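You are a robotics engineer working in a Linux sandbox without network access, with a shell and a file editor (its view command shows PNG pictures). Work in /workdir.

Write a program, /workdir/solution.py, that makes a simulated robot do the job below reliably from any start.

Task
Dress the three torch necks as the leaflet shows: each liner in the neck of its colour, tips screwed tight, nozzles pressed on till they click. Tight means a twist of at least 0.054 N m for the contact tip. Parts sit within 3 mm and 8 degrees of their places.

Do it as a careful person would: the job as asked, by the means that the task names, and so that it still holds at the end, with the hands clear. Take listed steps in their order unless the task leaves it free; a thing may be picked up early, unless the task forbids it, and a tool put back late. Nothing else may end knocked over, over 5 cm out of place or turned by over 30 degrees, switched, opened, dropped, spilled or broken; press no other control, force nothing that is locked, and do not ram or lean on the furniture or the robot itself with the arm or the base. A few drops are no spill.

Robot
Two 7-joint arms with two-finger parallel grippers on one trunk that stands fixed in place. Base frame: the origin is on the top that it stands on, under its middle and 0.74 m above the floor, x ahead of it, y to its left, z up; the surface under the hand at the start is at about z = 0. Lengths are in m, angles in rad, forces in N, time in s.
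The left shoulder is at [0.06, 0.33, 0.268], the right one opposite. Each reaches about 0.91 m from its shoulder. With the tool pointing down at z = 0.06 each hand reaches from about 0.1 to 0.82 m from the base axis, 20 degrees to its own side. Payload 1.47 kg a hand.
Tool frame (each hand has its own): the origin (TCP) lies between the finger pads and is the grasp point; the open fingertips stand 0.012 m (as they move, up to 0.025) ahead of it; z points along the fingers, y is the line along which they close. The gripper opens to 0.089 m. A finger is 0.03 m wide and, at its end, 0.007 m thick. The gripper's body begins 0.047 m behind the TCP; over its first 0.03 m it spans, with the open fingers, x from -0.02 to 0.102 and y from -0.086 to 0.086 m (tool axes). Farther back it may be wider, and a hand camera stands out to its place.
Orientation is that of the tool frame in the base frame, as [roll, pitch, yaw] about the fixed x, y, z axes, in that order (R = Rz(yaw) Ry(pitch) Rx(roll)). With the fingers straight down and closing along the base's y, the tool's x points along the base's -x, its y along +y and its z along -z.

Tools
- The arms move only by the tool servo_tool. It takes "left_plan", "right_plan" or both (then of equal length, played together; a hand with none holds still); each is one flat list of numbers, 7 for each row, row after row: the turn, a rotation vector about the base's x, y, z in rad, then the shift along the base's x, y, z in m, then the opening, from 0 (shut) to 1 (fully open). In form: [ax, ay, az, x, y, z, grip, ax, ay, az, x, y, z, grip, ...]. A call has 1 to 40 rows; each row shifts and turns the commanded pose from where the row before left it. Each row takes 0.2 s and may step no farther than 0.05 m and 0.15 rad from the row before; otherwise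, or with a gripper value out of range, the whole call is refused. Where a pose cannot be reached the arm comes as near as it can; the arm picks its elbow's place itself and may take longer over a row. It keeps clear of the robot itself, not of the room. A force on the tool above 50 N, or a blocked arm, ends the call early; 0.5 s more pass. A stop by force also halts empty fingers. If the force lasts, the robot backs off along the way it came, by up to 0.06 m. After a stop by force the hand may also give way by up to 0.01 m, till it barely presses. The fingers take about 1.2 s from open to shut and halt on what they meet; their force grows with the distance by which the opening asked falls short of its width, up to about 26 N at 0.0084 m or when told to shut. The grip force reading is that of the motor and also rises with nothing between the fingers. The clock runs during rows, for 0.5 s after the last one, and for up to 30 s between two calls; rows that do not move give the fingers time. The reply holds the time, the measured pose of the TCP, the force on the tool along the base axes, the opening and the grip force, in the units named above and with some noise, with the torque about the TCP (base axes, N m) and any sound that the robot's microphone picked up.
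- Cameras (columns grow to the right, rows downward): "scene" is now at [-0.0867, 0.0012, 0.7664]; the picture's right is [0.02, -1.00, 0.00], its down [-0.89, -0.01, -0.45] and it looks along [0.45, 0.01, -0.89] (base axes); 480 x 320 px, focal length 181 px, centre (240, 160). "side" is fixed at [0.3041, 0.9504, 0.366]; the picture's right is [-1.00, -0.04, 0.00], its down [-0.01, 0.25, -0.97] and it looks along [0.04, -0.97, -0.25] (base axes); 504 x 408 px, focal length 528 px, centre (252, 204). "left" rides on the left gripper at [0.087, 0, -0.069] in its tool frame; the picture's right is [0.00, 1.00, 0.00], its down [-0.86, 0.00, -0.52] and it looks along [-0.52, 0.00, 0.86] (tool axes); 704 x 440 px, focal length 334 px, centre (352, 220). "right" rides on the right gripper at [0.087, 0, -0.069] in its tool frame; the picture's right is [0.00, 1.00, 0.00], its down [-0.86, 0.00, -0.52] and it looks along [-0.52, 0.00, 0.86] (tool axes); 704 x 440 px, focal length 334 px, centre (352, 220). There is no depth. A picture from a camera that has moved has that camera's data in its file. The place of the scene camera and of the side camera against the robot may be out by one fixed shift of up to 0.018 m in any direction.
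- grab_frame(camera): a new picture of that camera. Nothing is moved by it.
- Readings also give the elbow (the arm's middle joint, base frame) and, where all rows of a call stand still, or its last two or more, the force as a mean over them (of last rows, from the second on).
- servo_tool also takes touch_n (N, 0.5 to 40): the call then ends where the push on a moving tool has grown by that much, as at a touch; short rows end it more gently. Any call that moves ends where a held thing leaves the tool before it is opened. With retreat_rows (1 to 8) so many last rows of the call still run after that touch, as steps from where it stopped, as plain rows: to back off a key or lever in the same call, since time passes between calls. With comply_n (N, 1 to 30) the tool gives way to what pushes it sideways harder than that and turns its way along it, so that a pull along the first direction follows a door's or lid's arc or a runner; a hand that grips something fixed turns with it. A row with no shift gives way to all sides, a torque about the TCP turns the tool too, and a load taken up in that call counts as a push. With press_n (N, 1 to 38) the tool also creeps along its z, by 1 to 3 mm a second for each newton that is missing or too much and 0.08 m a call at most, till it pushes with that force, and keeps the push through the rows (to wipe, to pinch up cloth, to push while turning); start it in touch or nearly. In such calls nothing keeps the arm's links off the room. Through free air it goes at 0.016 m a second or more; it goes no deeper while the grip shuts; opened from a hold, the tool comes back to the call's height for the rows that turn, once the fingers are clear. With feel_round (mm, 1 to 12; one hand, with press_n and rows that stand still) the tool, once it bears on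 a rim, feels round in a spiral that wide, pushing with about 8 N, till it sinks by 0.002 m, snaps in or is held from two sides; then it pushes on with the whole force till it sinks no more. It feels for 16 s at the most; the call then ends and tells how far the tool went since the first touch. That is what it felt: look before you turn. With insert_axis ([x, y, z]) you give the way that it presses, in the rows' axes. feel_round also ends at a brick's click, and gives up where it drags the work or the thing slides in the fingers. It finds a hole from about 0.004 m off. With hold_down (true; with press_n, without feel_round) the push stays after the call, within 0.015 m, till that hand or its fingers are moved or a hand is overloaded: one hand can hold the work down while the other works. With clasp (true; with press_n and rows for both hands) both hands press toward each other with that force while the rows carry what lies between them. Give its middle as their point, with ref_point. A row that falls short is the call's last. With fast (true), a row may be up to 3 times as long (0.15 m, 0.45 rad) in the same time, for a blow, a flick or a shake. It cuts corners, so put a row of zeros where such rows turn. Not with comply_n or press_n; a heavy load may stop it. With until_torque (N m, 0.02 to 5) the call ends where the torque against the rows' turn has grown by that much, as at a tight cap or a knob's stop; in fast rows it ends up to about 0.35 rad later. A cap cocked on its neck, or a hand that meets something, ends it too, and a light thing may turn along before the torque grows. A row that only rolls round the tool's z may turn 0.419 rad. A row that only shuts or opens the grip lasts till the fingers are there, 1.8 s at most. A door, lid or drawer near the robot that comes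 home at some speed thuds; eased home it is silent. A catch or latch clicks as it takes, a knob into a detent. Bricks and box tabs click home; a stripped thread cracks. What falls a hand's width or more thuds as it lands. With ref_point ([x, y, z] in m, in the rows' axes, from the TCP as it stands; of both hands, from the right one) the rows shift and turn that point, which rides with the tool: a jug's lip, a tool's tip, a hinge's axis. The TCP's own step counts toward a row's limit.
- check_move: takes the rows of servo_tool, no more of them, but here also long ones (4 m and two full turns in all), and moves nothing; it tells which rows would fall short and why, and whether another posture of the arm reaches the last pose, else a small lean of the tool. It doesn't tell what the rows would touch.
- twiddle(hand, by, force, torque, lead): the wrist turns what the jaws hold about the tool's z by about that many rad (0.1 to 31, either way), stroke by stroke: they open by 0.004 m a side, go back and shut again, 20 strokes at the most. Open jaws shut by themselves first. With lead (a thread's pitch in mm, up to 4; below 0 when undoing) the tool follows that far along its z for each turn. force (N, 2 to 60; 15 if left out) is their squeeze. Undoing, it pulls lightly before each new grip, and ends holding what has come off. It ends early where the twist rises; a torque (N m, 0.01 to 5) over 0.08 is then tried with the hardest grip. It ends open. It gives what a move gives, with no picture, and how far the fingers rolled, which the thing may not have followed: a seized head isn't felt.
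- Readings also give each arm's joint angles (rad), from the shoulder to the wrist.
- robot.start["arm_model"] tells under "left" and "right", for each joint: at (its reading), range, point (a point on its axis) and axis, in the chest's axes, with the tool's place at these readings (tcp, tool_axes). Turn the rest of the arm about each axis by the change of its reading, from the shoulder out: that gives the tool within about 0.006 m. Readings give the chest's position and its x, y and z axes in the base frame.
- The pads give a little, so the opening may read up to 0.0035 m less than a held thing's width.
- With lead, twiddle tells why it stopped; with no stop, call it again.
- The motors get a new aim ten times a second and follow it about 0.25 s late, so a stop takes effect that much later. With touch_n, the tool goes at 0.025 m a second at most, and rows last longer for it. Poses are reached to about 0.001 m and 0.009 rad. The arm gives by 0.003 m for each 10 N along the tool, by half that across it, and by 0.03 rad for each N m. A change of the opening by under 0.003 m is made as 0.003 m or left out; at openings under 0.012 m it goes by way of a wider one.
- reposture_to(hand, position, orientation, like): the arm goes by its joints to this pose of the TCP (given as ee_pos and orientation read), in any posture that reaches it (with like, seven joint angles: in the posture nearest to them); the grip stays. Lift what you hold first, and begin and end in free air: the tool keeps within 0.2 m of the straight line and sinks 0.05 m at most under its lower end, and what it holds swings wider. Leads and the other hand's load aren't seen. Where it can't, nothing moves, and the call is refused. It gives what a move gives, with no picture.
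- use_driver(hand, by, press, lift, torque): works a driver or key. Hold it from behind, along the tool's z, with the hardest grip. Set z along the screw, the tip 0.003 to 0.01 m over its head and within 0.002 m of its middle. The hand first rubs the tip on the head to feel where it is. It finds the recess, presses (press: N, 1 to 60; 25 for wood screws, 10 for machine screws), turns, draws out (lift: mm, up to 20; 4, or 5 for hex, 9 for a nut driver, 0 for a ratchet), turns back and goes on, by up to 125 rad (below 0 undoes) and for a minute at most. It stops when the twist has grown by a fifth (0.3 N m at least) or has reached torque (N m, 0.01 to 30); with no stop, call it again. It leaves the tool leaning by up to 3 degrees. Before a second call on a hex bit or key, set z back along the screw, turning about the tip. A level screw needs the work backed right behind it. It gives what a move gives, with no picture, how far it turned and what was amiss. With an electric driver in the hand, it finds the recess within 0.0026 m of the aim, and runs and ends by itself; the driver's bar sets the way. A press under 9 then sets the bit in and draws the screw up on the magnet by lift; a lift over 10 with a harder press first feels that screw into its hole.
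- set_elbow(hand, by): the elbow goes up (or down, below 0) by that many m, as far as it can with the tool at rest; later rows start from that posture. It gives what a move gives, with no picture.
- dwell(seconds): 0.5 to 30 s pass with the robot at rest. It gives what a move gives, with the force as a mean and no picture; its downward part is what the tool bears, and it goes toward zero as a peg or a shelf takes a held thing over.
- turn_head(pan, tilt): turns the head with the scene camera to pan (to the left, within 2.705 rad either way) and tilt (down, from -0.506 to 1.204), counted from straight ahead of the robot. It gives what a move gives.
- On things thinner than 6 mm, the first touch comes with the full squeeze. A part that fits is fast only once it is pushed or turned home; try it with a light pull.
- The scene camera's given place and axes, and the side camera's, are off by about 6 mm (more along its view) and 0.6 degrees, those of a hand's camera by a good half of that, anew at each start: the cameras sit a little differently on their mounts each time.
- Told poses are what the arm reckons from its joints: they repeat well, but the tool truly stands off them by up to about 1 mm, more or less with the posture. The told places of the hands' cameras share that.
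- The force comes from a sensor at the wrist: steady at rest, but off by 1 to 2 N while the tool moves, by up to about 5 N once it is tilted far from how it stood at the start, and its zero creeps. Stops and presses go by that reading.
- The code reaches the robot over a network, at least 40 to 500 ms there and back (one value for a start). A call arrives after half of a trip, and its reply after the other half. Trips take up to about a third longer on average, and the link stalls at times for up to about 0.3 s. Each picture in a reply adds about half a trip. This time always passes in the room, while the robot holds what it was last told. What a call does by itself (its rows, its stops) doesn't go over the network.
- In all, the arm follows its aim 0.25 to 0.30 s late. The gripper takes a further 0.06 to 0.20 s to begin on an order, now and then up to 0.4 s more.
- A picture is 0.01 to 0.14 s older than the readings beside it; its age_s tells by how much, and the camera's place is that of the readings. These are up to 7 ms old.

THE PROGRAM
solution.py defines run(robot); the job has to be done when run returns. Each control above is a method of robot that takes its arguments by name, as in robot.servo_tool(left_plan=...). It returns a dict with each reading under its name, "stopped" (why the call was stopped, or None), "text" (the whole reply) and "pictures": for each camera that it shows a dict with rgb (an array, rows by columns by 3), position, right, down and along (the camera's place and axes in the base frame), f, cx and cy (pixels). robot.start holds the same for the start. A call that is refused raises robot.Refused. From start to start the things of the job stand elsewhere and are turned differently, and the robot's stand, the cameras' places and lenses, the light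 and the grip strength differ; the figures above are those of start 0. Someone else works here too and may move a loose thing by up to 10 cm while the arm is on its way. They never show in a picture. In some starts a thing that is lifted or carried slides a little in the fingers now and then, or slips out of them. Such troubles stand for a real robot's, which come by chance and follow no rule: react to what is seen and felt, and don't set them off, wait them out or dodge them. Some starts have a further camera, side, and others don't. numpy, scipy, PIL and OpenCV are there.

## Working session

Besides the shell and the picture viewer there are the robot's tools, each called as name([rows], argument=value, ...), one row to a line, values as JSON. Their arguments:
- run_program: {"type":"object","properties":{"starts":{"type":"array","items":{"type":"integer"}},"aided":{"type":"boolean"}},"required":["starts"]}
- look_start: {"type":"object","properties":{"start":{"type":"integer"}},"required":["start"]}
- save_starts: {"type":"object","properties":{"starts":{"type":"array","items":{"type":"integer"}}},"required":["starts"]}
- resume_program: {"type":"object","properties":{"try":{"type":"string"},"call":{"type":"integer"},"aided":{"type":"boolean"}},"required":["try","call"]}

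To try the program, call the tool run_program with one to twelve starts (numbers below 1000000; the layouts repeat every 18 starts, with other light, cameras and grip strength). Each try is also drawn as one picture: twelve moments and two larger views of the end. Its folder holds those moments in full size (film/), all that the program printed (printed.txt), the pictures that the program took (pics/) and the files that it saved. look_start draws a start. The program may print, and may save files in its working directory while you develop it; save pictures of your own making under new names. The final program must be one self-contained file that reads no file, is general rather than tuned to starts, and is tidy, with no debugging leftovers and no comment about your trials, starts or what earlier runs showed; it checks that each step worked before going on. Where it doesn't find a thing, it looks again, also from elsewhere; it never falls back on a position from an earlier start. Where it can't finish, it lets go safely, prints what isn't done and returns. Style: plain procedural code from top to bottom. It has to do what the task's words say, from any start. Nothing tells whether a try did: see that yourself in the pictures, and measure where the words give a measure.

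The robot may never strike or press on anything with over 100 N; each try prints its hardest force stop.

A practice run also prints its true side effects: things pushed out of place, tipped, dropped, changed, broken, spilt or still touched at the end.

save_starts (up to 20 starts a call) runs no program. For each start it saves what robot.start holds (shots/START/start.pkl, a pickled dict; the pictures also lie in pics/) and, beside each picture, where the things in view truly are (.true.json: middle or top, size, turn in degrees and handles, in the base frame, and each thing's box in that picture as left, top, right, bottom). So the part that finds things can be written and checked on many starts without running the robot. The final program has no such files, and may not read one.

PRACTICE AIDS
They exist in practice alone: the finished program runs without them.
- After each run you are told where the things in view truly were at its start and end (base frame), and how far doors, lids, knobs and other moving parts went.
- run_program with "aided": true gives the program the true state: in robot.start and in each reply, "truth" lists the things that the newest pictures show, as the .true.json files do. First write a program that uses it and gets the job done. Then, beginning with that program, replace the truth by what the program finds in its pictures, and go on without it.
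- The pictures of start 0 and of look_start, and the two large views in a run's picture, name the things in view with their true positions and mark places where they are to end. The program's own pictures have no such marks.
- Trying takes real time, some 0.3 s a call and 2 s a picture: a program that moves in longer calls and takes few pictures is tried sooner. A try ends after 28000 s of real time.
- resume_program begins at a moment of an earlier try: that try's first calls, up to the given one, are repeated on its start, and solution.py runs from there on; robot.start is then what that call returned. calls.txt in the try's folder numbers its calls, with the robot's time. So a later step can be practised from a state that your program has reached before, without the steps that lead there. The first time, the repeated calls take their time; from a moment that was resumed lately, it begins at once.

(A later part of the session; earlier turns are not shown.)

```bash
cd /workdir; ls; wc -l src/*.py; cat src/85_necks.py
```

```text
__pycache__
dev
pics
runs
shots
solution.py
src
start0
v
   152 src/10_geometry.py
   137 src/20_arms.py
    98 src/30_shapes.py
   156 src/40_vision.py
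    61 src/45_colours.py
   120 src/50_room.py
   190 src/55_parts.py
   351 src/60_motion.py
    99 src/70_grasps.py
   245 src/75_looking.py
   248 src/80_handling.py
   229 src/85_necks.py
   122 src/90_job.py
  2208 total


# ---------------------------------------------------------------- work at a neck

# For each kind: how low its foot is taken while held, and how low it must have got to be let go.
DEPTHS = {"liner": (0.099, 0.114), "ring": (0.104, 0.123), "diffuser": (0.106, 0.123),
          "tip": (0.118, 0.1245), "nozzle": (0.108, 0.116)}
# For each kind: the opening at which the fingertips bear on its top, and the push that takes it home.
PUSHES = {"liner": (0.0, 4), "ring": (0.017, 5), "diffuser": (0.0165, 5), "nozzle": (0.005, 17)}
TIP_TORQUE, TIP_LEAD = 0.09, 1.0
# How far arm and fingers give along the tool for each newton.
GIVE = 0.6 * MM


def family(kind):
    return kind.split()[-1]


def neck_solids(job, colour):
    """A neck and what it wears, as (kind, pose)."""
    T = pose(p=job["necks"][colour])
    return [("collar", T), ("stem", T)] + [(kind, shifted(T, SEATS[kind] * Z)) for kind in job["dressed"][colour]]


def neck_top(job, colour):
    return max(T[2, 3] + length(kind) for kind, T in neck_solids(job, colour))


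def foot_of(job, hand):
    return apply(tool_pose(job, hand), job["held"][hand]["pose"][:3, 3]) + job["bias"][hand]


def register(job, view, colour, screens, anew=True):
    """Shift the view's camera across its line of sight till the neck lies where the picture shows it.

    That gives the hand's bias: how far it truly stands from where it reads. Unless `anew`, a known one is only refined.
    """
    hand, solids = view["hand"], neck_solids(job, colour)
    spread, reaches = 2 * MM, (5, 3, 2, 1.5)
    if hand in job["bias"] and not anew:
        view["camera"], spread, reaches = shifted(view["camera"], job["bias"][hand]), 0.4 * MM, (2, 1.5)
    across = frame(job["necks"][colour] + 0.11 * Z - eye(view))[:, :2]
    items = [(view, solid_edges(kind, [solid for solid in solids if solid[0] != kind] + screens),
              lambda x, T=T: shifted(T, across @ x)) for kind, T in solids]
    view["camera"] = shifted(view["camera"], -across @ fit_edges(items, [spread, spread], reaches)[0])
    job["bias"][hand] = (view["camera"] @ inverse(job["mounts"][hand]) - tool_pose(job, hand))[:3, 3]
    return view


def bring_to_neck(job, hand, kind, colour):
    """Set the hand over the neck, with the part or to work on it, and the other hand's camera where it sees both."""
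    spotter, neck, width = other(hand), job["necks"][colour], 2 * radius(kind)
    U = job["held"][hand]["pose"] if job["held"][hand] else inverse(tool_at(DOWN, BARE[kind] * Z, 0, 0, width))
    low, high = DEPTHS[family(kind)][0], neck_top(job, colour) + 0.02 + length(kind) * (not job["held"][hand])
    targets = np.array([pose(turn(yaw * Z), neck + low * Z) @ inverse(U) for yaw in np.arange(0, 6.2, np.pi / 12)])
    job["bias"] = {}
    park(job, spotter)
    postures, costs = rate_poses(job, hand, targets, 0.5 + 0.5 * targets[:, 0, 0], (high - low) * Z,
                                 gripper_boxes(width + 0.012), room_boxes(job, neck=colour), arm_body(job, spotter))
    go_to_best(job, hand, np.array([shifted(T, (high - low) * Z) for T in targets]), postures, costs)
    tool = tool_pose(job, hand)
    bare = apply(tool @ U, np.linspace(0.05, 0.6, 8)[:, None] * length(kind) * Z)[:8 * bool(job["held"][hand])]
    boxes, centres, radii = arm_body(job, hand)
    sweep = placed(shifted(tool, (low - high) * Z), gripper_boxes(width + 0.012))[6:]
    if kind == "tip":
        sweep += disc_boxes(neck + 0.21 * Z, 0.11, 0.1)
    sight = unit(apply(tool, CAMERA[:3, 3]) - bare.mean(0)) if len(bare) else Z

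    def liking(sights):
        return 5 * ramp(sights @ sight, 0.2, 0.9) + 5 * ("liner" in kind) * ramp(np.abs(sights @ tool[:3, 1]), 0.7, 0.2)

    probes = np.vstack([bare, neck + np.outer([0.09, 0.1, 0.11, 0.12], Z)])
    go_to_best(job, spotter, *rate_looks(job, spotter, probes, (0.3, 0.15, 0.5), (0.23, 0.27, 0.31), liking,
                                         (boxes[:12], centres, radii), colour, sweep))
    set_grip(job, spotter, OPEN)


def line_up(job, hand, colour):
    """Stand the held part on the neck's axis, a little above it."""
    held = job["held"][hand]
    kind = held["kind"]
    for _ in range(3):
        screens = [(kind, tool_pose(job, hand) @ held["pose"])]
        gauge(job, hand, [register(job, look(job, name, colour), colour, screens) for name in HANDS])
        goal = job["necks"][colour] + (neck_top(job, colour) + 5 * MM) * Z - job["bias"][hand]
        T = job["aim"][hand] @ held["pose"]
        target = pose(swing(T[:3, 2], Z) @ T[:3, :3], goal) @ inverse(held["pose"])
        boxes = room_boxes(job, neck=colour) + arm_body(job, other(hand))[0]
        if box_gaps(target[None], hand_boxes(job, hand), boxes)[0] < 2 * MM or not can_move(job, hand, target):
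            raise Trouble(f"the {kind} has turned in the fingers")
        move(job, hand, target, 0.005, touch_n=5)
        if norm((T[:3, 3] - goal) * [1, 1, 0.3]) < 1.5 * MM and T[2, 2] > np.cos(0.05):
            break
    settle(job, hand, held["pose"][:3, 3], goal)


def press(job, hand, force, **options):
    """Push straight down with this force."""
    call(job, "servo_tool", **{hand + "_plan": [0, 0, 0, 0, 0, 0, job["grip"][hand]] * 5}, press_n=force, **options)
    job["aim"][hand] = tool_pose(job, hand)


def push(job, hand, way, force):
    """Go down slowly by about this far, till the hand bears with this force."""
    move_by(job, hand, -(max(way, 0) + 4 * MM + force * GIVE) * Z, 0.0006, touch_n=force)


def lower(job, hand, depth, enough):
    """Lower the held part toward the depth, feeling for the way where it bears on a rim; whether it got far enough."""
    for _ in range(2):
        if foot_of(job, hand)[2] > enough:
            move_by(job, hand, (depth - foot_of(job, hand)[2]) * Z, 0.0015, touch_n=3)
        if foot_of(job, hand)[2] > enough:
            press(job, hand, 8, feel_round=3)
    return foot_of(job, hand)[2] < enough


def set_on(job, hand, colour):
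    """Put the held part onto the neck and let go of it."""
    kind = job["held"][hand]["kind"]
    for _ in range(3):
        line_up(job, hand, colour)
        if lower(job, hand, *DEPTHS[family(kind)]):
            if kind == "tip":
                press(job, hand, 6)
            if kind == "nozzle" and not job["clicked"]:
                push(job, hand, foot_of(job, hand)[2] - SEATS[kind], PUSHES[kind][1])
            let_go(job, hand)
            return
        move_by(job, hand, (neck_top(job, colour) + 5 * MM - foot_of(job, hand)[2]) * Z, 0.005)
    raise Trouble(f"the {kind} doesn't go onto the {colour} neck")


def upright_lift(job, kind, colour, views):
    """How far above its seat the views show the part upright on this neck, and the fit."""
    covers, seat = neck_solids(job, colour), pose(p=job["necks"][colour] + SEATS[kind] * Z)
    shifts = grid([0, -0.7, 0.7], [0, -0.7, 0.7], np.arange(-1, 30, 0.5)).reshape(-1, 3) * MM
    rows = as_row(kind, seat) + np.pad(shifts, ((0, 0), (0, 3)))
    fits = np.mean([outline_fit(view, kind, rows, False, covers) for view in views], axis=0)
    first = shifts[fits.argmax()]
    # The brass stem under a tip would pass for its foot, so only its upper edges count.
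    above, reaches = (BARE[kind], (5, 3.5, 2.5, 1.5)) if kind == "tip" else (-np.inf, (2.5, 2, 1.5))
    items = [(view, solid_edges(kind, covers, above), lambda x: shifted(seat, first + x)) for view in views]
    return first[2] + fit_edges(items, [0.5 * MM, 0.5 * MM, 0.6 * reaches[0] * MM], reaches)[0][2], fits.max()


def leaning_lift(job, kind, colour, views):
    """How far above its seat the views show the part on this neck, leaning a little any way, and the fit."""
    covers, seat = neck_solids(job, colour), job["necks"][colour] + SEATS[kind] * Z

    def score(xs):
        axes = unit(np.pad(xs[:, 3:], ((0, 0), (0, 1)), constant_values=1))
        rows = np.hstack([seat + xs[:, :3] + axes * length(kind) / 2, axes])
        astray = ramp(norm(xs[:, :2]), 2 * MM, 6 * MM) + ramp(xs[:, 2], 0, -4 * MM) + ramp(norm(xs[:, 3:]), 0.25, 0.5)
        return np.mean([outline_fit(view, kind, rows, False, covers) for view in views], axis=0) - astray

    leans = np.linspace(-0.2, 0.2, 9)
    starts = grid([0], [0], np.arange(0, 0.02, 0.002), leans, leans).reshape(-1, 5)
    x, fit = climb(score, starts, np.array([1 * MM, 1 * MM, 1 * MM, 0.03, 0.03]), 5, 120)
    return x[2], fit


def height_on_neck(job, kind, colour, views):
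    """How far the part stands above its seat on this neck, or None where the views don't show it there."""
    if kind != "nozzle":
        lift, fit = upright_lift(job, kind, colour, views)
        if fit > 0.37:
            return lift
    lift, fit = leaning_lift(job, kind, colour, views)
    return lift if fit > (0.38 if kind == "nozzle" else 0.45) else None


def inspect(job, hand, kind, colour):
    """Draw the hand up from the neck and see how far the part stands above its seat; None if it isn't there."""
    T = tool_pose(job, hand)
    move_by(job, hand, max(0.0, SEATS[kind] + length(kind) + 0.06 - T[2, 3]) * Z, 0.012)
    screens = [(kind, pose(p=job["necks"][colour] + (SEATS[kind] + k) * Z))
               for k in (0, 0.01, 0.02) if "liner" not in kind]
    # A nozzle hides most of its neck, which leaves too little to place the cameras by anew.
    views = [register(job, look(job, name, colour), colour, screens, kind != "nozzle") for name in HANDS]
    return height_on_neck(job, kind, colour, views)


def stand_over(job, hand, colour, height, width):
    """Set the empty hand upright on the neck's axis, its fingertips at this height."""
    R = job["aim"][hand][:3, :3]
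    goal = job["necks"][colour] + (height + finger_end(width)) * Z - job["bias"][hand]
    move(job, hand, pose(swing(R[:, 2], -Z) @ R, goal), 0.005, touch_n=6)
    settle(job, hand, finger_end(width) * Z, goal - finger_end(width) * Z)


def push_home(job, hand, kind, colour, lift, attempt):
    """Push a part slowly down to its seat with the fingertips, harder with each attempt."""
    width, force = PUSHES[family(kind)]
    stand_over(job, hand, colour, SEATS[kind] + length(kind) + lift + 0.012, width)
    set_grip(job, hand, width)
    move_by(job, hand, -(lift + 0.014) * Z, 0.002, touch_n=3)
    push(job, hand, lift, force * min(1 + 0.5 * attempt, 2))
    move_by(job, hand, 0.03 * Z, 0.008)
    set_grip(job, hand, 0.04)


def screw_tight(job, hand, colour, lift):
    """Turn the tip down its thread till the wrist feels the twist; whether it did."""
    set_grip(job, hand, 0.024)
    stand_over(job, hand, colour, SEATS["tip"] + length("tip") + lift + 5 * MM, 0.012)
    stand_over(job, hand, colour, SEATS["tip"] + BARE["tip"] + lift, 0.012)
    for _ in range(3):
        text = call(job, "twiddle", hand=hand, by=28, lead=TIP_LEAD, torque=TIP_TORQUE)["text"]
        job["aim"][hand] = tool_pose(job, hand)
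        if "stopped" in text:
            break
    set_grip(job, hand, 0.03)
    return "rose to the torque" in text


def finish(job, hand, kind, colour):
    """Bring a part that was let go on a neck to its seat and see that it is there; False if it isn't on the neck."""
    fast = {"tip": False, "nozzle": job["clicked"]}.get(kind, True)
    for attempt, play in enumerate(np.array([2, 2, 2.5, 3, 3]) * MM):
        lift = inspect(job, hand, kind, colour)
        if lift is None or (lift < play and fast):
            return lift is not None or (kind == "nozzle" and job["clicked"])
        if kind == "tip":
            fast = screw_tight(job, hand, colour, lift)
        else:
            push_home(job, hand, kind, colour, lift, attempt)
            fast = fast or job["clicked"] or attempt > 1
    raise Hopeless(f"the {kind} doesn't go home on the {colour} neck")
```

```bash
cd /workdir; cat src/90_job.py; cat src/60_motion.py
```

```text
# ---------------------------------------------------------------- the job

def holder(job):
    return next((hand for hand in HANDS if job["held"][hand]), None)


def fetch(job, kind):
    """Get a part of this kind into a hand that holds it by its top; that hand."""
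    for _ in range(5):
        if not holder(job):
            pick(job, kind)
        hand = holder(job)
        held = job["held"][hand]
        if held["use"] == "shift" or held["troubles"] > 2:
            put_down(job, hand)
        elif held["use"] == "pass":
            pass_over(job, hand)
        else:
            return hand
    raise Trouble(f"the {kind} still lies awkwardly")


def take_note(job, trouble):
    """Shun the postures in which a trouble came up, and count it against the hold on the part."""
    print(f"{trouble}; trying again")
    if not isinstance(trouble, Slip):
        for hand, goal in job["goal"].items():
            job["failed"][hand].append(goal)
    if holder(job):
        job["held"][holder(job)]["troubles"] += 1


def untangle(job):
    """Take the empty hands away, first the one that is the farthest over on the other's side."""
    for hand in sorted(HANDS, key=lambda hand: tool_pose(job, hand)[1, 3] * job["arms"][hand]["foot"][1]):
        with suppress(Trouble):
            if not job["held"][hand]:
                park(job, hand)


def dress(job, kind, colour):
    """Put one part onto one neck, beginning anew from wherever a trouble leaves things.

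    Where a part may be on the neck already, the neck is checked as often as `doubts` says before another is fetched.
    """
    job["failed"], job["clicked"], doubts, hand = {hand: [] for hand in HANDS}, False, 0, None
    for _ in range(20):
        try:
            if doubts and not holder(job):
                hand = other(hand)
                bring_to_neck(job, hand, kind, colour)
            else:
                hand, doubts = fetch(job, kind), 1
                bring_to_neck(job, hand, kind, colour)
                doubts = 2
                set_on(job, hand, colour)
            if finish(job, hand, kind, colour):
                job["dressed"][colour].append(kind)
                return
            print(f"the {kind} isn't to be seen on the {colour} neck")
            doubts -= 1
            if doubts:
                note_loss(job, kind, job["necks"][colour])
        except SETBACKS as trouble:
            take_note(job, trouble)
            make_safe(job)
            if len(job["failed"]["left"]) > 1 and not isinstance(trouble, Slip):
                untangle(job)
    raise Hopeless(f"the {kind} for the {colour} neck gave too much trouble")


def let_go_safely(job):
    """Put down whatever is held, and take both hands away."""
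    for hand in HANDS * 2:
        try:
            make_safe(job)
            if job["held"][hand]:
                put_down(job, hand)
            park(job, hand)
        except SETBACKS as trouble:
            print(trouble)


def new_job(robot):
    """All that is known at the start; till the table is seen, the room above it counts as taken."""
    arms = {hand: arm_model(robot.start, hand) for hand in HANDS}
    job = {"robot": robot, "reading": robot.start, "arms": arms, "stand": stand_boxes(arms),
           "park": {hand: park_posture(arms[hand]) for hand in HANDS},
           "furniture": [box(np.eye(4), [x, -1, 0], [1, 1, z]) for x, z in ((0.2, 0.18), (0.48, 0.28), (0.62, 1.5))],
           "block": None, "plate": None, "ledges": [], "necks": {},
           "dressed": {colour: [] for colour in NECK_COLOURS}, "clicked": False,
           "parts": [], "lost": [], "tours": {}, "scans": 0,
           "held": dict.fromkeys(HANDS), "grip": dict.fromkeys(HANDS, 1.0),
           "goal": {}, "failed": {hand: [] for hand in HANDS},
           "mounts": {}, "tints": {}, "bias": {}, "random": np.random.default_rng(0)}
    job["aim"] = {hand: tool_pose(job, hand) for hand in HANDS}
    return job


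def run(robot):
    job = new_job(robot)
    steps = {colour: [colour + " liner", "ring", "diffuser", "tip", "nozzle"] for colour in NECK_COLOURS}
    for _ in range(2):
        try:
            survey(job)
            break
        except SETBACKS as trouble:
            print(trouble)
            make_safe(job)
    for step, colour in product(range(5), job["necks"]):
        if len(job["dressed"][colour]) == step:
            try:
                dress(job, steps[colour][step], colour)
            except Hopeless as reason:
                print(reason)
                let_go_safely(job)
    let_go_safely(job)
    missing = [f"{kind} on the {colour} neck"
               for colour in steps for kind in steps[colour] if kind not in job["dressed"][colour]]
    print("Not done: " + ", ".join(missing) if missing else "All three necks are dressed.")


# ---------------------------------------------------------------- keeping clear

TABLE = box(np.eye(4), [-1, -1, -0.2], [1, 1, 0])
OPEN_GRIPPER = gripper_boxes(OPEN)
# The hand as the robot reckons it near an arm's post, whatever the opening: fingers, links, camera and back.
GUARDED_HAND = [box(np.eye(4), np.array(a) * MM, np.array(b) * MM) for a, b in (
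    ([-12.5, 46, -46], [12.5, 49.5, 8.5]), ([-12.5, -46, -46], [12.5, -49.5, 8.5]), ([-14, -82, -46], [14, 82, -150]),
    ([68, -15, -73], [103, 15, -105]), ([-58, -25, -85], [0, 25, -150]))]
# The postures that are tried: the twist of the upper arm, and the way the wrist is turned over.
POSTURES = [(0, 0), (0.6, 0), (-0.6, 0), (1.2, 0), (-1.2, 0), *product((0.5, -0.5), (1, -1))]


class Trouble(Exception):
    """A step didn't go as planned."""


class Slip(Trouble):
    """A part left the fingers."""


class Refusal(Trouble):
    """The robot didn't take an order."""


class Hopeless(Exception):
    """A part can't be fitted at all."""


# What a step is tried again after: a trouble, or a search or a fit that had nothing to work on.
SETBACKS = (Trouble, ValueError, LookupError)


def other(hand):
    return HANDS[1 - HANDS.index(hand)]


def tool_pose(job, hand):
    reading = job["reading"]
    return pose(Rotation.from_euler("xyz", reading[hand + "_orientation"]).as_matrix(), reading[hand + "_ee_pos"])


def joints_of(job, hand):
    return np.array(job["reading"][hand + "_joint angles"])


def opening(job, hand):
    return job["reading"][hand + "_grip_width"]


def placed(T, boxes):
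    return [(T @ own, half) for own, half in boxes]


def hand_boxes(job, hand, width=None):
    """The gripper and what it holds, in the tool frame."""
    held = job["held"][hand]
    load = [part_box(held["kind"], held["pose"], 2 * MM)] if held else []
    return gripper_boxes(opening(job, hand) if width is None else width) + load


def neck_boxes(job, colour):
    """A neck with what it wears."""
    T = pose(p=job["necks"][colour])
    boxes = [box(T, [-0.013, -0.013, 0.06], [0.013, 0.013, 0.119]),
             box(T, [-0.005, -0.005, 0.119], [0.005, 0.005, STUD_TOP])]
    return boxes + [part_box(kind, shifted(T, SEATS[kind] * Z))
                    for kind in job["dressed"][colour] if SEATS[kind] + length(kind) > STUD_TOP]


def room_boxes(job, part=None, neck=None, loose=True):
    """All that stands on the table, but for one part or one neck."""
    boxes = job["stand"] + job["furniture"]
    boxes += [b for colour in job["necks"] if colour != neck for b in neck_boxes(job, colour)]
    return boxes + [part_box(p["kind"], p["pose"]) for p in job["parts"] if loose and p is not part and p["fit"] > SURE]


def arm_body(job, hand, joints=None):
    """An arm in some posture as obstacle: its gripper's boxes, its balls' centres and their radii."""
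    arm = job["arms"][hand]
    tool = tool_pose(job, hand) if joints is None else tool_poses(arm, joints)[0]
    centres = arm_balls(arm, joints_of(job, hand) if joints is None else joints)[0]
    return placed(tool, hand_boxes(job, hand)), centres, arm["radii"]


def ball_gaps(tools, carried, centres, radii):
    """For each pose of the tool, the least gap between the boxes that it carries and the balls."""
    return (point_gaps((centres - tools[:, None, :3, 3]) @ tools[:, :3, :3], carried).min(2) - radii).min(1)


def post_gaps(job, tools):
    return np.minimum(*(ball_gaps(tools, GUARDED_HAND, arm["post"], arm["girth"]) for arm in job["arms"].values()))


def body_gaps(job, hand, joints, carried, boxes, body):
    """For each posture, the arm's least gap to the boxes, and with the gripper's to `body` and to the arms' posts."""
    arm, (other_boxes, other_centres, other_radii) = job["arms"][hand], body
    tools, balls, radii, links = tool_poses(arm, joints), arm_balls(arm, joints), arm["radii"], arm["links"]
    moving, trunk = arm["real"] & (links >= 2), arm["real"] & (links <= 2)

    def apart(own, centres, sizes):
        return (norm(balls[:, own, None] - centres[..., None, :, :]) - radii[own, None] - sizes).min((1, 2))

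    def from_boxes(own, others):
        return (point_gaps(balls[:, own], others).min(2) - radii[own]).min(1)

    return np.min([from_boxes(moving, boxes + [TABLE]), from_boxes(links >= 2, other_boxes),
                   apart(links >= 2, other_centres, other_radii),
                   apart(links >= 5, balls[:, links <= 1], radii[links <= 1]) + 4 * MM,
                   ball_gaps(tools, carried, other_centres, other_radii),
                   ball_gaps(tools, carried, balls[:, trunk], radii[trunk]),
                   post_gaps(job, tools) + 1 * MM, box_gaps(tools, carried, other_boxes)], axis=0)


def rate_poses(job, hand, targets, costs, ways, carried, boxes, body, clear=1.5 * MM, keep=160):
    """Postures and costs for working at each target and moving on by its `way`; infinite cost where it can't."""
    arm = job["arms"][hand]
    ways = np.broadcast_to(ways, (len(targets), 3))
    costs, postures = np.array(costs, float), np.zeros((len(targets), 7))
    costs[(box_gaps(targets, carried[:12], [TABLE]) < 0.7 * MM) | (post_gaps(job, targets) < 3 * MM)] = np.inf
    gaps, sunk_table = np.ones(len(targets)), (shifted(TABLE[0], -0.012 * Z), TABLE[1])
    for share in (0, 0.3, 0.6, 1):
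        live = np.isfinite(costs) & (gaps > clear)
        frames = targets[live].copy()
        frames[:, :3, 3] += share * ways[live]
        gaps[live] = np.minimum(gaps[live], box_gaps(frames, carried, boxes + [sunk_table]))
    costs += np.where(gaps > clear, 3 * ramp(gaps, clear + 0.01, 0) ** 2, np.inf)
    rated = np.full(len(targets), np.inf)
    order = np.argsort(costs)[:np.isfinite(costs).sum()]
    for first in range(0, len(order), keep):
        if rated.min() < costs[order[first]] + 0.5:
            break
        for twist, wrist in POSTURES:
            extra, batch = abs(twist) + 0.5 * abs(wrist), order[first:first + keep]
            batch = batch[costs[batch] + extra < np.minimum(rated[batch], rated.min() + 2)]
            if not len(batch):
                continue
            far = targets[batch].copy()
            far[:, :3, 3] += ways[batch]
            seeds = elbow_up_seeds(arm, targets[batch], twist, wrist)
            near_joints, near_ok = solve_joints(arm, targets[batch], seeds, 16)
            far_joints, far_ok = solve_joints(arm, far, near_joints, 5)
            gap = np.minimum(*(body_gaps(job, hand, q, carried, boxes, body) for q in (near_joints, far_joints)))
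            margin = np.minimum(*(joint_margin(arm, q) for q in (near_joints, far_joints)))
            margin = np.minimum(margin, np.minimum(near_joints[:, 3] - 0.35, np.abs(near_joints[:, 5]) - 0.1))
            cost = (costs[batch] + extra + 4 * ramp(gap, 0.04, 0) ** 2 + 2 * ramp(margin, 0.5, 0) ** 2
                    + 0.06 * np.abs(far_joints - joints_of(job, hand)).sum(1)
                    + sum(3 * ramp(norm(far_joints - failed), 0.7, 0.2) for failed in job["failed"][hand]))
            possible = near_ok & far_ok & (gap > 4 * MM) & (margin > 0.08) & (norm(far_joints - near_joints) < 1.2)
            better = possible & (cost < rated[batch])
            rated[batch[better]], postures[batch[better]] = cost[better], far_joints[better]
    return postures, rated


# ---------------------------------------------------------------- moving

def call(job, control, **arguments):
    """Use one of the robot's controls and keep its readings; a held part that is gone is a trouble."""
    try:
        reply = job["reading"] = getattr(job["robot"], control)(**arguments)
    except job["robot"].Refused as reason:
        job["aim"] = {hand: tool_pose(job, hand) for hand in HANDS}
        raise Refusal(str(reason)) from None
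    job["clicked"] |= bool(re.search("heard.*(snap|click)", reply["text"]))
    for hand, held in job["held"].items():
        if held and abs(opening(job, hand) - held["width"]) > max(3 * MM, 0.3 * held["width"]):
            job["held"][hand], job["aim"][hand] = None, tool_pose(job, hand)
            note_loss(job, held["kind"], apply(tool_pose(job, hand), middle(held["kind"], held["pose"])))
            raise Slip(f"the {held['kind']} left the fingers")
    return reply


def rows_to(job, hand, target, step):
    aim = job["aim"][hand]
    change = np.concatenate([rotvec(target[:3, :3] @ aim[:3, :3].T), target[:3, 3] - aim[:3, 3]])
    count = int(np.clip(np.ceil(max(norm(change[:3]) / 0.12, norm(change[3:]) / step)), 1, 40))
    return {hand + "_plan": [*map(float, change / count), job["grip"][hand]] * count}


def move(job, hand, target, step=0.02, **options):
    """Take the tool straight to the target; False where a touch ended the move before it."""
    begin, rows = job["aim"][hand], rows_to(job, hand, target, step)
    job["aim"][hand] = target
    reply = call(job, "servo_tool", **rows, **options)
    now = tool_pose(job, hand)
    if "left the tool" in (reply["stopped"] or "") and not job["held"][hand]:
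        job["aim"][hand] = now
        return move(job, hand, target, step, **options)
    if reply["stopped"]:
        way = unit(target[:3, 3] - begin[:3, 3])
        job["aim"][hand] = shifted(begin, way * np.dot(now[:3, 3] - begin[:3, 3], way))
        if "touch_n" not in options:
            job["aim"][hand] = now
            raise Trouble(f"the {hand} arm was stopped")
    elif "out of reach" in reply["text"] and norm(now[:3, 3] - target[:3, 3]) > 2 * MM:
        job["aim"][hand] = now
        raise Trouble(f"the {hand} arm fell short")
    elif "touch_n" not in options and norm(now[:3, 3] - target[:3, 3]) > 1.6 * MM:
        job["aim"][hand] = pose(target[:3, :3], now[:3, 3])
    return not reply["stopped"]


def move_by(job, hand, shift, step=0.02, **options):
    return move(job, hand, shifted(job["aim"][hand], shift), step, **options)


def can_move(job, hand, target):
    return "fall short" not in job["robot"].check_move(**rows_to(job, hand, target, 0.015))["text"]


def settle(job, hand, point, goal):
    """Where a point given in the tool's axes reads as farther from its goal than the arm's play, shift the tool."""
    for _ in range(2):
        error = goal - apply(tool_pose(job, hand), point)
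        if norm(error * [1, 1, 0.5]) < 1 * MM or not move_by(job, hand, 0.6 * error, 0.002, touch_n=5):
            break


def set_grip(job, hand, width):
    if abs(min(width, OPEN) - job["grip"][hand] * OPEN) > 0.5 * MM:
        job["grip"][hand] = min(1.0, float(width / OPEN))
        call(job, "servo_tool", **{hand + "_plan": [0, 0, 0, 0, 0, 0, job["grip"][hand]]})


def raised(arm, joints, height):
    """The posture that holds the tool as this one does, but no lower than the height."""
    T = tool_poses(arm, joints)
    T[0, 2, 3] = max(T[0, 2, 3], height)
    found, ok = solve_joints(arm, T, [joints])
    return found[0] if ok[0] and joint_margin(arm, found[0]) > 0.02 and norm(found[0] - joints) < 2 else joints


def steps_between(a, b):
    return np.linspace(a, b, int(np.abs(b - a).max() / 0.04) + 2)


def grown_route(arm, begin, goal, room, random):
    """A route found by growing trees of postures from both ends till they meet, or None."""
    def branch(tree, toward, reach):
        twig = min(tree, key=lambda twig: norm(twig[-1] - toward))
        path = steps_between(twig[-1], toward)[:reach]
        free = np.append(room(path) > 0.55, False).argmin()
        if free > 2 or free == len(path):
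            tree.append(twig + [path[free - 1]])
            return tree[-1]

    trees = [[[begin]], [[goal]]]
    for k in range(500):
        near = trees[k % 2][random.integers(len(trees[k % 2]))][-1]
        toward = raised(arm, near + random.normal(size=7) * random.uniform(0.1, 1.2), random.uniform(0, 0.45))
        own = branch(trees[k % 2], np.clip(toward, *(arm["range"] + [0.1, -0.1]).T), 30)
        far = own and branch(trees[1 - k % 2], own[-1], 200)
        if far and norm(far[-1] - own[-1]) < 1e-6:
            route = (own + far[-2::-1])[::-1 if k % 2 else 1]
            short = [0]
            while short[-1] < len(route) - 1:
                clear = [i for i in range(short[-1] + 2, len(route))
                         if room(steps_between(route[short[-1]], route[i])).min() > 0.55]
                short.append(max(clear, default=short[-1] + 1))
            return [route[i] for i in short]
    return None


def free_way(job, hand, goal):
    """Postures by which the arm gets to the goal clear of everything, or None."""
    arm, begin = job["arms"][hand], joints_of(job, hand)
    boxes, carried, body = room_boxes(job), hand_boxes(job, hand), arm_body(job, other(hand))

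    def gaps(path):
        return np.minimum(box_gaps(tool_poses(arm, path), carried, boxes + [TABLE]),
                          body_gaps(job, hand, path, carried, boxes, body))

    def room(path):
        """What share of the wanted gap each posture keeps; near cramped ends, less is wanted."""
        wanted = np.minimum(0.025, (end_gaps + 0.03 * np.abs(path[:, None] - [begin, goal])[..., :6].max(-1)).min(1))
        return 1 + (gaps(path) - wanted) / np.maximum(wanted, 4 * MM)

    end_gaps = gaps(np.array([begin, goal]))
    routes = [[begin, goal]]
    for height in (0.14, 0.19, 0.24, 0.3, 0.37):
        up, down = raised(arm, begin, height), raised(arm, goal, height)
        routes += [[begin, up, goal], [begin, down, goal], [begin, up, down, goal]]
    shares = []
    for route in routes:
        shares.append(room(np.vstack([steps_between(a, b) for a, b in zip(route, route[1:])])).min())
        if shares[-1] > 0.9:
            break
    return routes[np.argmax(shares)] if max(shares) > 0.5 else grown_route(arm, begin, goal, room, job["random"])


def stops_between(a, b):
    """Postures to stop in; closer ones where the wrist is about straight, as long steps go astray there."""
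    straight = min(a[5], b[5]) < 0.3 and max(a[5], b[5]) > -0.3
    count = np.abs(b - a).max() / 0.3 if straight else np.abs(b - a)[:6].max() / 0.9
    return list(np.linspace(a, b, int(count) + 2)[1:])


def follow_route(job, hand, route, target=None):
    """Take the arm through these postures; `target` is the tool's exact pose in the last."""
    arm, job["goal"][hand] = job["arms"][hand], route[-1]
    stops = [stop for a, b in zip(route, route[1:]) if norm(b - a) > 0.01 for stop in stops_between(a, b)]

    def keep_to(joints):
        found, meant = arm_balls(arm, [joints_of(job, hand), joints])[:, arm["links"] > 2]
        if job["reading"]["stopped"] or norm(found - meant).max() > 0.1:
            job["aim"][hand] = tool_pose(job, hand)
            raise Trouble(f"the {hand} arm didn't keep to its way")

    for count, joints in enumerate(stops or route[-1:], 1):
        T = target if target is not None and count >= len(stops) else tool_poses(arm, joints)[0]
        before, job["aim"][hand] = dict(job["aim"]), T
        try:
            call(job, "reposture_to", hand=hand, position=T[:3, 3].tolist(), like=joints.tolist(),
                 orientation=Rotation.from_matrix(T[:3, :3]).as_euler("xyz").tolist())
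        except Refusal:
            job["aim"] = before
            for step in np.linspace(joints_of(job, hand), joints, 4)[1:-1]:
                move(job, hand, tool_poses(arm, step)[0], 0.03)
                keep_to(step)
            move(job, hand, T, 0.03)
        keep_to(joints)


def travel(job, hand, goal, target=None):
    """Bring the arm through free air into a posture; `target` is the tool's exact pose there."""
    route, job["goal"][hand] = free_way(job, hand, goal), goal
    if route is None and not job["held"][other(hand)] and not parked(job, other(hand)):
        away = free_way(job, other(hand), job["park"][other(hand)])
        if away:
            follow_route(job, other(hand), away)
            route = free_way(job, hand, goal)
    if route is None:
        raise Trouble(f"no free way for the {hand} arm")
    follow_route(job, hand, route, target)


def park_posture(arm):
    """The arm turned out to its side, where its shoulder leaves the other hand the most room."""
    outward = heading(1.6 * np.sign(arm["foot"][1]))
    T = pose(frame(-Z, outward), arm["foot"] + 0.38 * outward + 0.34 * Z)[None]
    return solve_joints(arm, T, elbow_up_seeds(arm, T, 0))[0][0]


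def parked(job, hand):
    return norm(joints_of(job, hand) - job["park"][hand]) < 0.2


def park(job, hand):
    if not parked(job, hand):
        travel(job, hand, job["park"][hand])
```

```bash
cd /workdir; cat src/80_handling.py; cat dev/build.sh dev/ed.py dev/lg.sh
```

```text
# ---------------------------------------------------------------- taking parts up, passing them over, putting them down

def back_from(T, distance):
    return shifted(T, -distance * T[:3, 2])


def grip(job, hand, kind, T, use, width):
    """Shut the fingers on a part that lies at T and should be this wide; whether they hold it."""
    least = (0.45 if use == "shift" else 0.7) * width - 0.5 * MM
    most = max(width + 3.5 * MM, opening(job, hand) - 0.013)
    set_grip(job, hand, 0)
    felt = opening(job, hand)
    if not least < felt < most:
        return False
    U = inverse(tool_pose(job, hand)) @ T
    axis, centre = U[:3, 2], middle(kind, U)
    axis = unit(axis * ([1, 0, 1] if abs(axis[1]) < 0.7 else [0, 1, 0]))
    U = pose(swing(U[:3, 2], axis) @ U[:3, :3], centre * [1, 0, 1] - axis * length(kind) / 2)
    job["held"][hand] = {"kind": kind, "pose": U, "width": felt, "use": use, "troubles": 0}
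    return True


def let_go(job, hand, slack=0.012):
    job["held"][hand] = None
    set_grip(job, hand, opening(job, hand) + slack)


def choose_grasp(job, kind):
    """The part of this kind that is the easiest to take, or else one that lies in its way; and the grasp."""
    search(job, kind)
    if not believed(job, kind):
        raise Hopeless(f"no {kind} is to be found")
    plans = [(part, plan_grasp(job, part)) for part in believed(job, kind)]
    part, grasp = min(plans, key=lambda plan: plan[1]["cost"] + 8 * (1 - plan[0]["fit"]) if plan[1] else np.inf)
    if grasp:
        return part, grasp
    if plan_grasp(job | {"parts": []}, part):
        for neighbour in sorted(job["parts"], key=lambda entry: norm(entry["pose"][:3, 3] - part["pose"][:3, 3]))[1:4]:
            grasp = neighbour["fit"] > SURE and plan_grasp(job, neighbour)
            if grasp:
                return neighbour, grasp
    part["fit"] = SURE
    raise Trouble(f"the {kind} can't be got at")


def hover_over(job, part, grasp):
    """Bring a hand before the part and look again, till the grasp suits what is seen; that grasp."""
    for _ in range(4):
        hand, kind = grasp["hand"], part["kind"]
        park(job, other(hand))
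        set_grip(job, hand, grasp["opening"])
        travel(job, hand, grasp["joints"], back_from(grasp["tool"], APPROACH))
        update_parts(job, look(job, hand))
        if part["seen"] < (0.25 if part.get("examined") else 0.4):
            part["fit"] = min(part["fit"], SURE)
            raise Trouble(f"the {kind} isn't as it was seen before")
        again = plan_grasp(job, part, near=(hand, grasp["tool"]))
        if again is None:
            break
        if (again["hand"] == hand and np.abs(again["joints"] - grasp["joints"]).max() < 0.35
                and norm(again["tool"][:3, 3] - grasp["tool"][:3, 3]) < 0.015):
            return again
        grasp = again
    raise Trouble(f"no grasp suits the {part['kind']}")


def pick(job, wanted):
    """Take up a part of this kind, or one that has to be put aside first."""
    part, grasp = choose_grasp(job, wanted)
    grasp = hover_over(job, part, grasp)
    kind, hand, target = part["kind"], grasp["hand"], grasp["tool"]
    set_grip(job, hand, grasp["opening"])
    move(job, hand, back_from(target, APPROACH - 0.01))
    if not can_move(job, hand, target):
        raise Trouble(f"the {hand} arm can't reach the {kind}")
    part["fit"] = SURE
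    if not move(job, hand, target, 0.005, touch_n=5) and norm(tool_pose(job, hand)[:3, 3] - target[:3, 3]) > 2 * MM:
        raise Trouble(f"the fingers met something on their way to the {kind}")
    settle(job, hand, np.zeros(3), target[:3, 3])
    if "liner" in kind and abs(part["pose"][2, 2]) < 0.05 and not move_by(job, hand, -4 * MM * Z, 0.0006, touch_n=2):
        move_by(job, hand, (finger_end(grasp["width"]) - finger_end(grasp["opening"]) + 0.8 * MM) * Z)
    if not grip(job, hand, kind, grasp["pose"], grasp["use"] if kind == wanted else "shift", grasp["width"]):
        set_grip(job, hand, grasp["opening"])
        raise Trouble(f"the fingers missed the {kind}")
    forget(job, part)
    if "liner" in kind and abs(part["pose"][2, 2]) > 0.95:
        move_by(job, hand, 0.024 * Z, 0.008)
    move(job, hand, back_from(job["aim"][hand], APPROACH), 0.015)


def gauge(job, hand, views):
    """Find from both hands' views how a part truly sits in the fingers; the fit."""
    held = job["held"][hand]
    kind, expected = held["kind"], held["pose"]
    tool = views[HANDS.index(hand)]["camera"] @ inverse(job["mounts"][hand])
    centre = middle(kind, expected)
    slide = np.array([3 * MM, 3 * MM, min(0.1, 2.5 * length(kind))])

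    def place(x, swell=0):
        T = tool @ pose(turn([x[4], x[2], x[5]]), centre + [x[0], x[3], x[1]]) @ shifted(expected, -centre)
        return T @ np.diag([1 + swell, 1 + swell, 1, 1])

    def score(xs):
        rows = np.hstack([apply(tool, centre + np.outer(xs[:, 0], X) + np.outer(xs[:, 1], Z)),
                          turn(np.outer(xs[:, 2], Y)) @ expected[:3, 2] @ tool[:3, :3].T])
        fits = np.mean([outline_fit(view, kind, rows, False) for view in views], axis=0)
        return fits - 0.05 * np.sqrt(norm(xs / slide))

    tries = np.random.default_rng(0).normal(size=(2400, 3)) * slide * np.linspace(0, 3, 2400)[:, None]
    first, fit = climb(score, tries, slide / 4, 4, 100)
    first = np.pad(first, (0, 5))
    items = [(view, solid_edges(kind), lambda x, k=k: place(first + x, x[6 + k])) for k, view in enumerate(views)]
    x, _ = fit_edges(items, [*slide / 4, 0.3 * MM, 0.008, 0.008, 0.03, 0.03], (2.5, 2, 1.5, 1.5))
    held["pose"] = inverse(tool) @ place(first + x)
    return fit


def taking_pose(kind, T, giver, side):
    """The other hand's grasp of the part's top, with its fingers at right angles to the giver's."""
    width = 2 * np.interp(BARE[kind] + 2 * MM, *profile(kind).T)
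    return tool_at(frame(-T[:3, 2], side * giver[:3, 1]), apply(T, BARE[kind] * Z), 0, 0, width), width


def clear_spots(job):
    """Places on the table before the robot, and how far each is from everything that is or may be there."""
    spots = grid(np.arange(0.15, 0.4, 0.03), np.arange(-0.33, 0.34, 0.03), [0.0]).reshape(-1, 3)
    boxes = room_boxes(job, loose=False) + [part_box(part["kind"], part["pose"]) for part in job["parts"]]
    boxes += [part_box(kind, pose(p=place)) for kind, place in job["lost"][:3]]
    return spots, point_gaps(spots, boxes).min(1)


def plan_passing(job, giver):
    """Where the giver shows the part, and from which side the other hand takes it."""
    held, taker = job["held"][giver], other(giver)
    kind, toward = held["kind"], np.sign(job["arms"][taker]["foot"][1])
    spots, room = clear_spots(job)
    central = (np.abs(spots[:, 1]) < 0.16) & (spots[:, 0] > 0.2)
    shows, costs = [], []
    for spot, gap in zip(spots[central][::2], room[central][::2]):
        for height, rise, swerve in product((0.1, 0.15, 0.21), (0.8, 0.55), (0, 0.4, -0.4)):
            axis = np.cos(rise) * heading(toward * np.pi / 2 + swerve) + np.sin(rise) * Z
            tool = frame(axis, -Z) @ frame(held["pose"][:3, 2], Z).T
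            shows.append(pose(tool, spot + height * Z - tool @ middle(kind, held["pose"])))
            costs.append(8 * height + ramp(gap, 0.07, 0) + abs(swerve) + abs(rise - 0.8) + 3 * abs(spot[1]))
    shows, boxes, carried = np.array(shows), room_boxes(job), hand_boxes(job, giver, held["width"] + 0.016)
    postures, costs = rate_poses(job, giver, shows, costs, -0.05 * shows[:, :3, 2], carried, boxes,
                                 arm_body(job, taker, job["park"][taker]), clear=0.012)
    plans = []
    for k in [k for k in np.argsort(costs)[:60] if np.isfinite(costs[k])]:
        joints = solve_joints(job["arms"][giver], shows[k][None], postures[k][None], 6)[0][0]
        takes, widths = zip(*(taking_pose(kind, shows[k] @ held["pose"], shows[k], side) for side in (1, -1)))
        takes = np.array([back_from(T, 0.02) for T in takes])
        body = (placed(shows[k], gripper_boxes(held["width"]))[4:], *arm_body(job, giver, joints)[1:])
        far, rated = rate_poses(job, taker, takes, [0, 0], -0.04 * takes[:, :3, 2], gripper_boxes(widths[0] + 0.016),
                                boxes, body, clear=0.012)
        if np.isfinite(rated.min()):
            plans.append((costs[k] + rated.min(), k, joints, (1, -1)[rated.argmin()], far[rated.argmin()]))
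        if len(plans) == 6:
            break
    for _, k, joints, side, far in sorted(plans, key=lambda plan: plan[:2])[:3]:
        route = free_way(job, giver, joints)
        if route:
            return shows[k], route, side, far
    raise Trouble(f"no room to pass the {kind} over")


def pass_over(job, giver):
    """Let the other hand take the part by its top."""
    held, taker = job["held"][giver], other(giver)
    kind = held["kind"]
    park(job, taker)
    show, route, side, far = plan_passing(job, giver)
    follow_route(job, giver, route, show)
    target, width = taking_pose(kind, show @ held["pose"], show, side)
    set_grip(job, taker, width + 0.016)
    travel(job, taker, far, back_from(target, 0.06))
    gauge(job, giver, [look(job, hand) for hand in HANDS])
    T = tool_pose(job, giver) @ held["pose"]
    target, _ = taking_pose(kind, T, tool_pose(job, giver), side)
    fingers = placed(tool_pose(job, giver), gripper_boxes(held["width"]))
    depths = np.array([back_from(target, k * MM) for k in np.arange(0, 7, 0.5)])
    gaps = box_gaps(depths, gripper_boxes(width + 0.016) + finger_boxes(width), fingers)
    if gaps.max() < 1.5 * MM:
        held["use"] = "shift"
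        raise Trouble(f"too little of the {kind} is bare")
    target = depths[(gaps >= 1.5 * MM).argmax()]
    move(job, taker, back_from(target, 0.035))
    if not move(job, taker, target, 0.004, touch_n=4):
        if norm(tool_pose(job, taker)[:3, 3] - target[:3, 3]) > 4 * MM:
            raise Trouble(f"the fingers met something on their way to the {kind}")
        move(job, taker, back_from(job["aim"][taker], 1 * MM))
    if not grip(job, taker, kind, T, "fit", width):
        set_grip(job, taker, width + 0.016)
        raise Trouble(f"the fingers missed the {kind}")
    let_go(job, giver, 0.016)
    move(job, giver, back_from(job["aim"][giver], 0.05))


def put_down(job, hand):
    """Put the held part on a clear place where it is easy to take up again; rings and diffusers on an end."""
    held = job["held"][hand]
    kind, carried = held["kind"], gripper_boxes(held["width"] + 0.012) + finger_boxes(held["width"])
    spots, room = clear_spots(job)
    merit = 4 * ramp(room, 0.08, 0.02) + 12 * np.abs(norm(spots - job["arms"][hand]["foot"]) - 0.3)
    targets, costs = [], []
    for lean in np.radians(np.arange(-54, 55, 6)):
        R = turn(lean * Y) @ DOWN
        rise = min(1.0, abs(R[2] @ held["pose"][:3, 2]))
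        height = rise * length(kind) / 2 + np.sqrt(1 - rise ** 2) * radius(kind)
        T = pose(R, height * Z - R @ middle(kind, held["pose"]))
        drop = max(0.0, 1 * MM - box_gaps(T[None], carried, [TABLE])[0])
        if kind in ("ring", "diffuser"):
            cost = 150 * (height + drop - length(kind) / 2) + 5 * (rise < 0.72)
        else:
            cost = 150 * (height + drop - radius(kind))
        for k, yaw in product(np.argsort(merit)[:10], np.arange(0, 6.2, 0.39)):
            targets.append(pose(turn(yaw * Z), spots[k] + drop * Z) @ T)
            costs.append(merit[k] + cost + abs(lean) + 0.5 * abs(targets[-1][0, :3] @ held["pose"][:3, 2]))
    park(job, other(hand))
    postures, costs = rate_poses(job, hand, np.array(targets), costs, APPROACH * Z, carried, room_boxes(job),
                                 arm_body(job, other(hand)))
    target = targets[go_to_best(job, hand, np.array([shifted(T, APPROACH * Z) for T in targets]), postures, costs)]
    move(job, hand, shifted(target, 0.012 * Z), 0.01)
    move(job, hand, shifted(target, -3 * MM * Z), 0.002, touch_n=3)
    T = tool_pose(job, hand) @ held["pose"]
    let_go(job, hand)
    move_by(job, hand, APPROACH * Z)
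    note_loss(job, kind, middle(kind, T))
    suspect(job, 0, kind, T)
    update_parts(job, look(job, hand))


def make_safe(job):
    """After a trouble: open what holds nothing, and draw each low hand back from whatever it is near."""
    for hand in sorted(HANDS, key=lambda hand: bool(job["held"][hand])):
        with suppress(Trouble):
            if not job["held"][hand] and job["grip"][hand] == 0:
                set_grip(job, hand, opening(job, hand) + 0.012)
            T, carried = tool_pose(job, hand), hand_boxes(job, hand)
            boxes = room_boxes(job) + arm_body(job, other(hand))[0] + [TABLE]
            ways = [np.array([shifted(T, k * way) for k in (0, 0.01, 0.025, 0.04)]) for way in (Z, -T[:3, 2])]
            gaps = [box_gaps(way, carried, boxes) for way in ways]
            k = np.argmax([gap.sum() for gap in gaps])
            if gaps[k][0] < 0.012 or (T[2, 3] < 0.2 and gaps[k].min() > 0.01):
                job["aim"][hand] = T
                move(job, hand, ways[k][-1], 0.005, touch_n=15)
#!/bin/bash
# build.sh [debug [RUN CALL [experiment.py]]]
cd /workdir; cat src/*.py > solution.py
[ "$1" = debug ] && cat dev/debug.py >> solution.py
if [ -n "$2" ]; then python3 - "$2" "$3" >> solution.py <<'P'
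import sys,pickle,base64,zlib,glob
d=glob.glob(f'/workdir/runs/{sys.argv[1]}*')[0]; f=open(d+'/dump.pkl','rb'); n=int(sys.argv[2]); job=None
while True:
    try: e=pickle.load(f)
    except EOFError: break
    if e[0] in('dress','mark','height') and e[1]==n: job=e[2][0]
assert job is not None
print('import base64,zlib\n_JOB=_pk.loads(zlib.decompress(base64.b64decode(%r)))'%base64.b64encode(zlib.compress(pickle.dumps(job))))
print(f'''_S['n']={n}
def new_job(robot):
    _JOB['robot']=robot; _S['job']=_JOB; return _JOB
def survey(job): pass
''')
P
fi
[ -n "$4" ] && cat "$4" >> solution.py
python3 -c "compile(open('/workdir/solution.py').read(),'s','exec')"
import glob,sys
def rep(old,new,count=1):
    hits=[f for f in sorted(glob.glob('/workdir/src/*.py'))+['/workdir/dev/debug.py'] if old in open(f).read()]
    if len(hits)!=1 or (count==1 and open(hits[0]).read().count(old)!=1): print('!! FAILED',len(hits),repr(old[:70])); return
    s=open(hits[0]).read(); open(hits[0],'w').write(s.replace(old,new))
def fn(name,new):
    """replace a whole top-level function"""
    for f in sorted(glob.glob('/workdir/src/*.py')):
        s=open(f).read(); k=s.find('\ndef '+name+'(')
        if k>=0:
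            e=s.find('\n\n\n',k+1); e=len(s)-1 if e<0 else e
            open(f,'w').write(s[:k+1]+new.strip('\n')+s[e:] if new.strip() else s[:k-2]+s[e:]); return
    print('!! NO FUNCTION',name)
#!/bin/bash
# lg.sh run [from-pattern] : condensed log
f=$(ls -d /workdir/runs/$1* | head -1)/log.txt
sed 's/  */ /g; s/array//g; s/ Tz [-0-9.]*//' $f | awk -v p="${2:-.}" '$0~p{f=1} f' | grep -vE ' pic |^(left|right)_|^chest|^head' | cut -c1-${3:-220}
```

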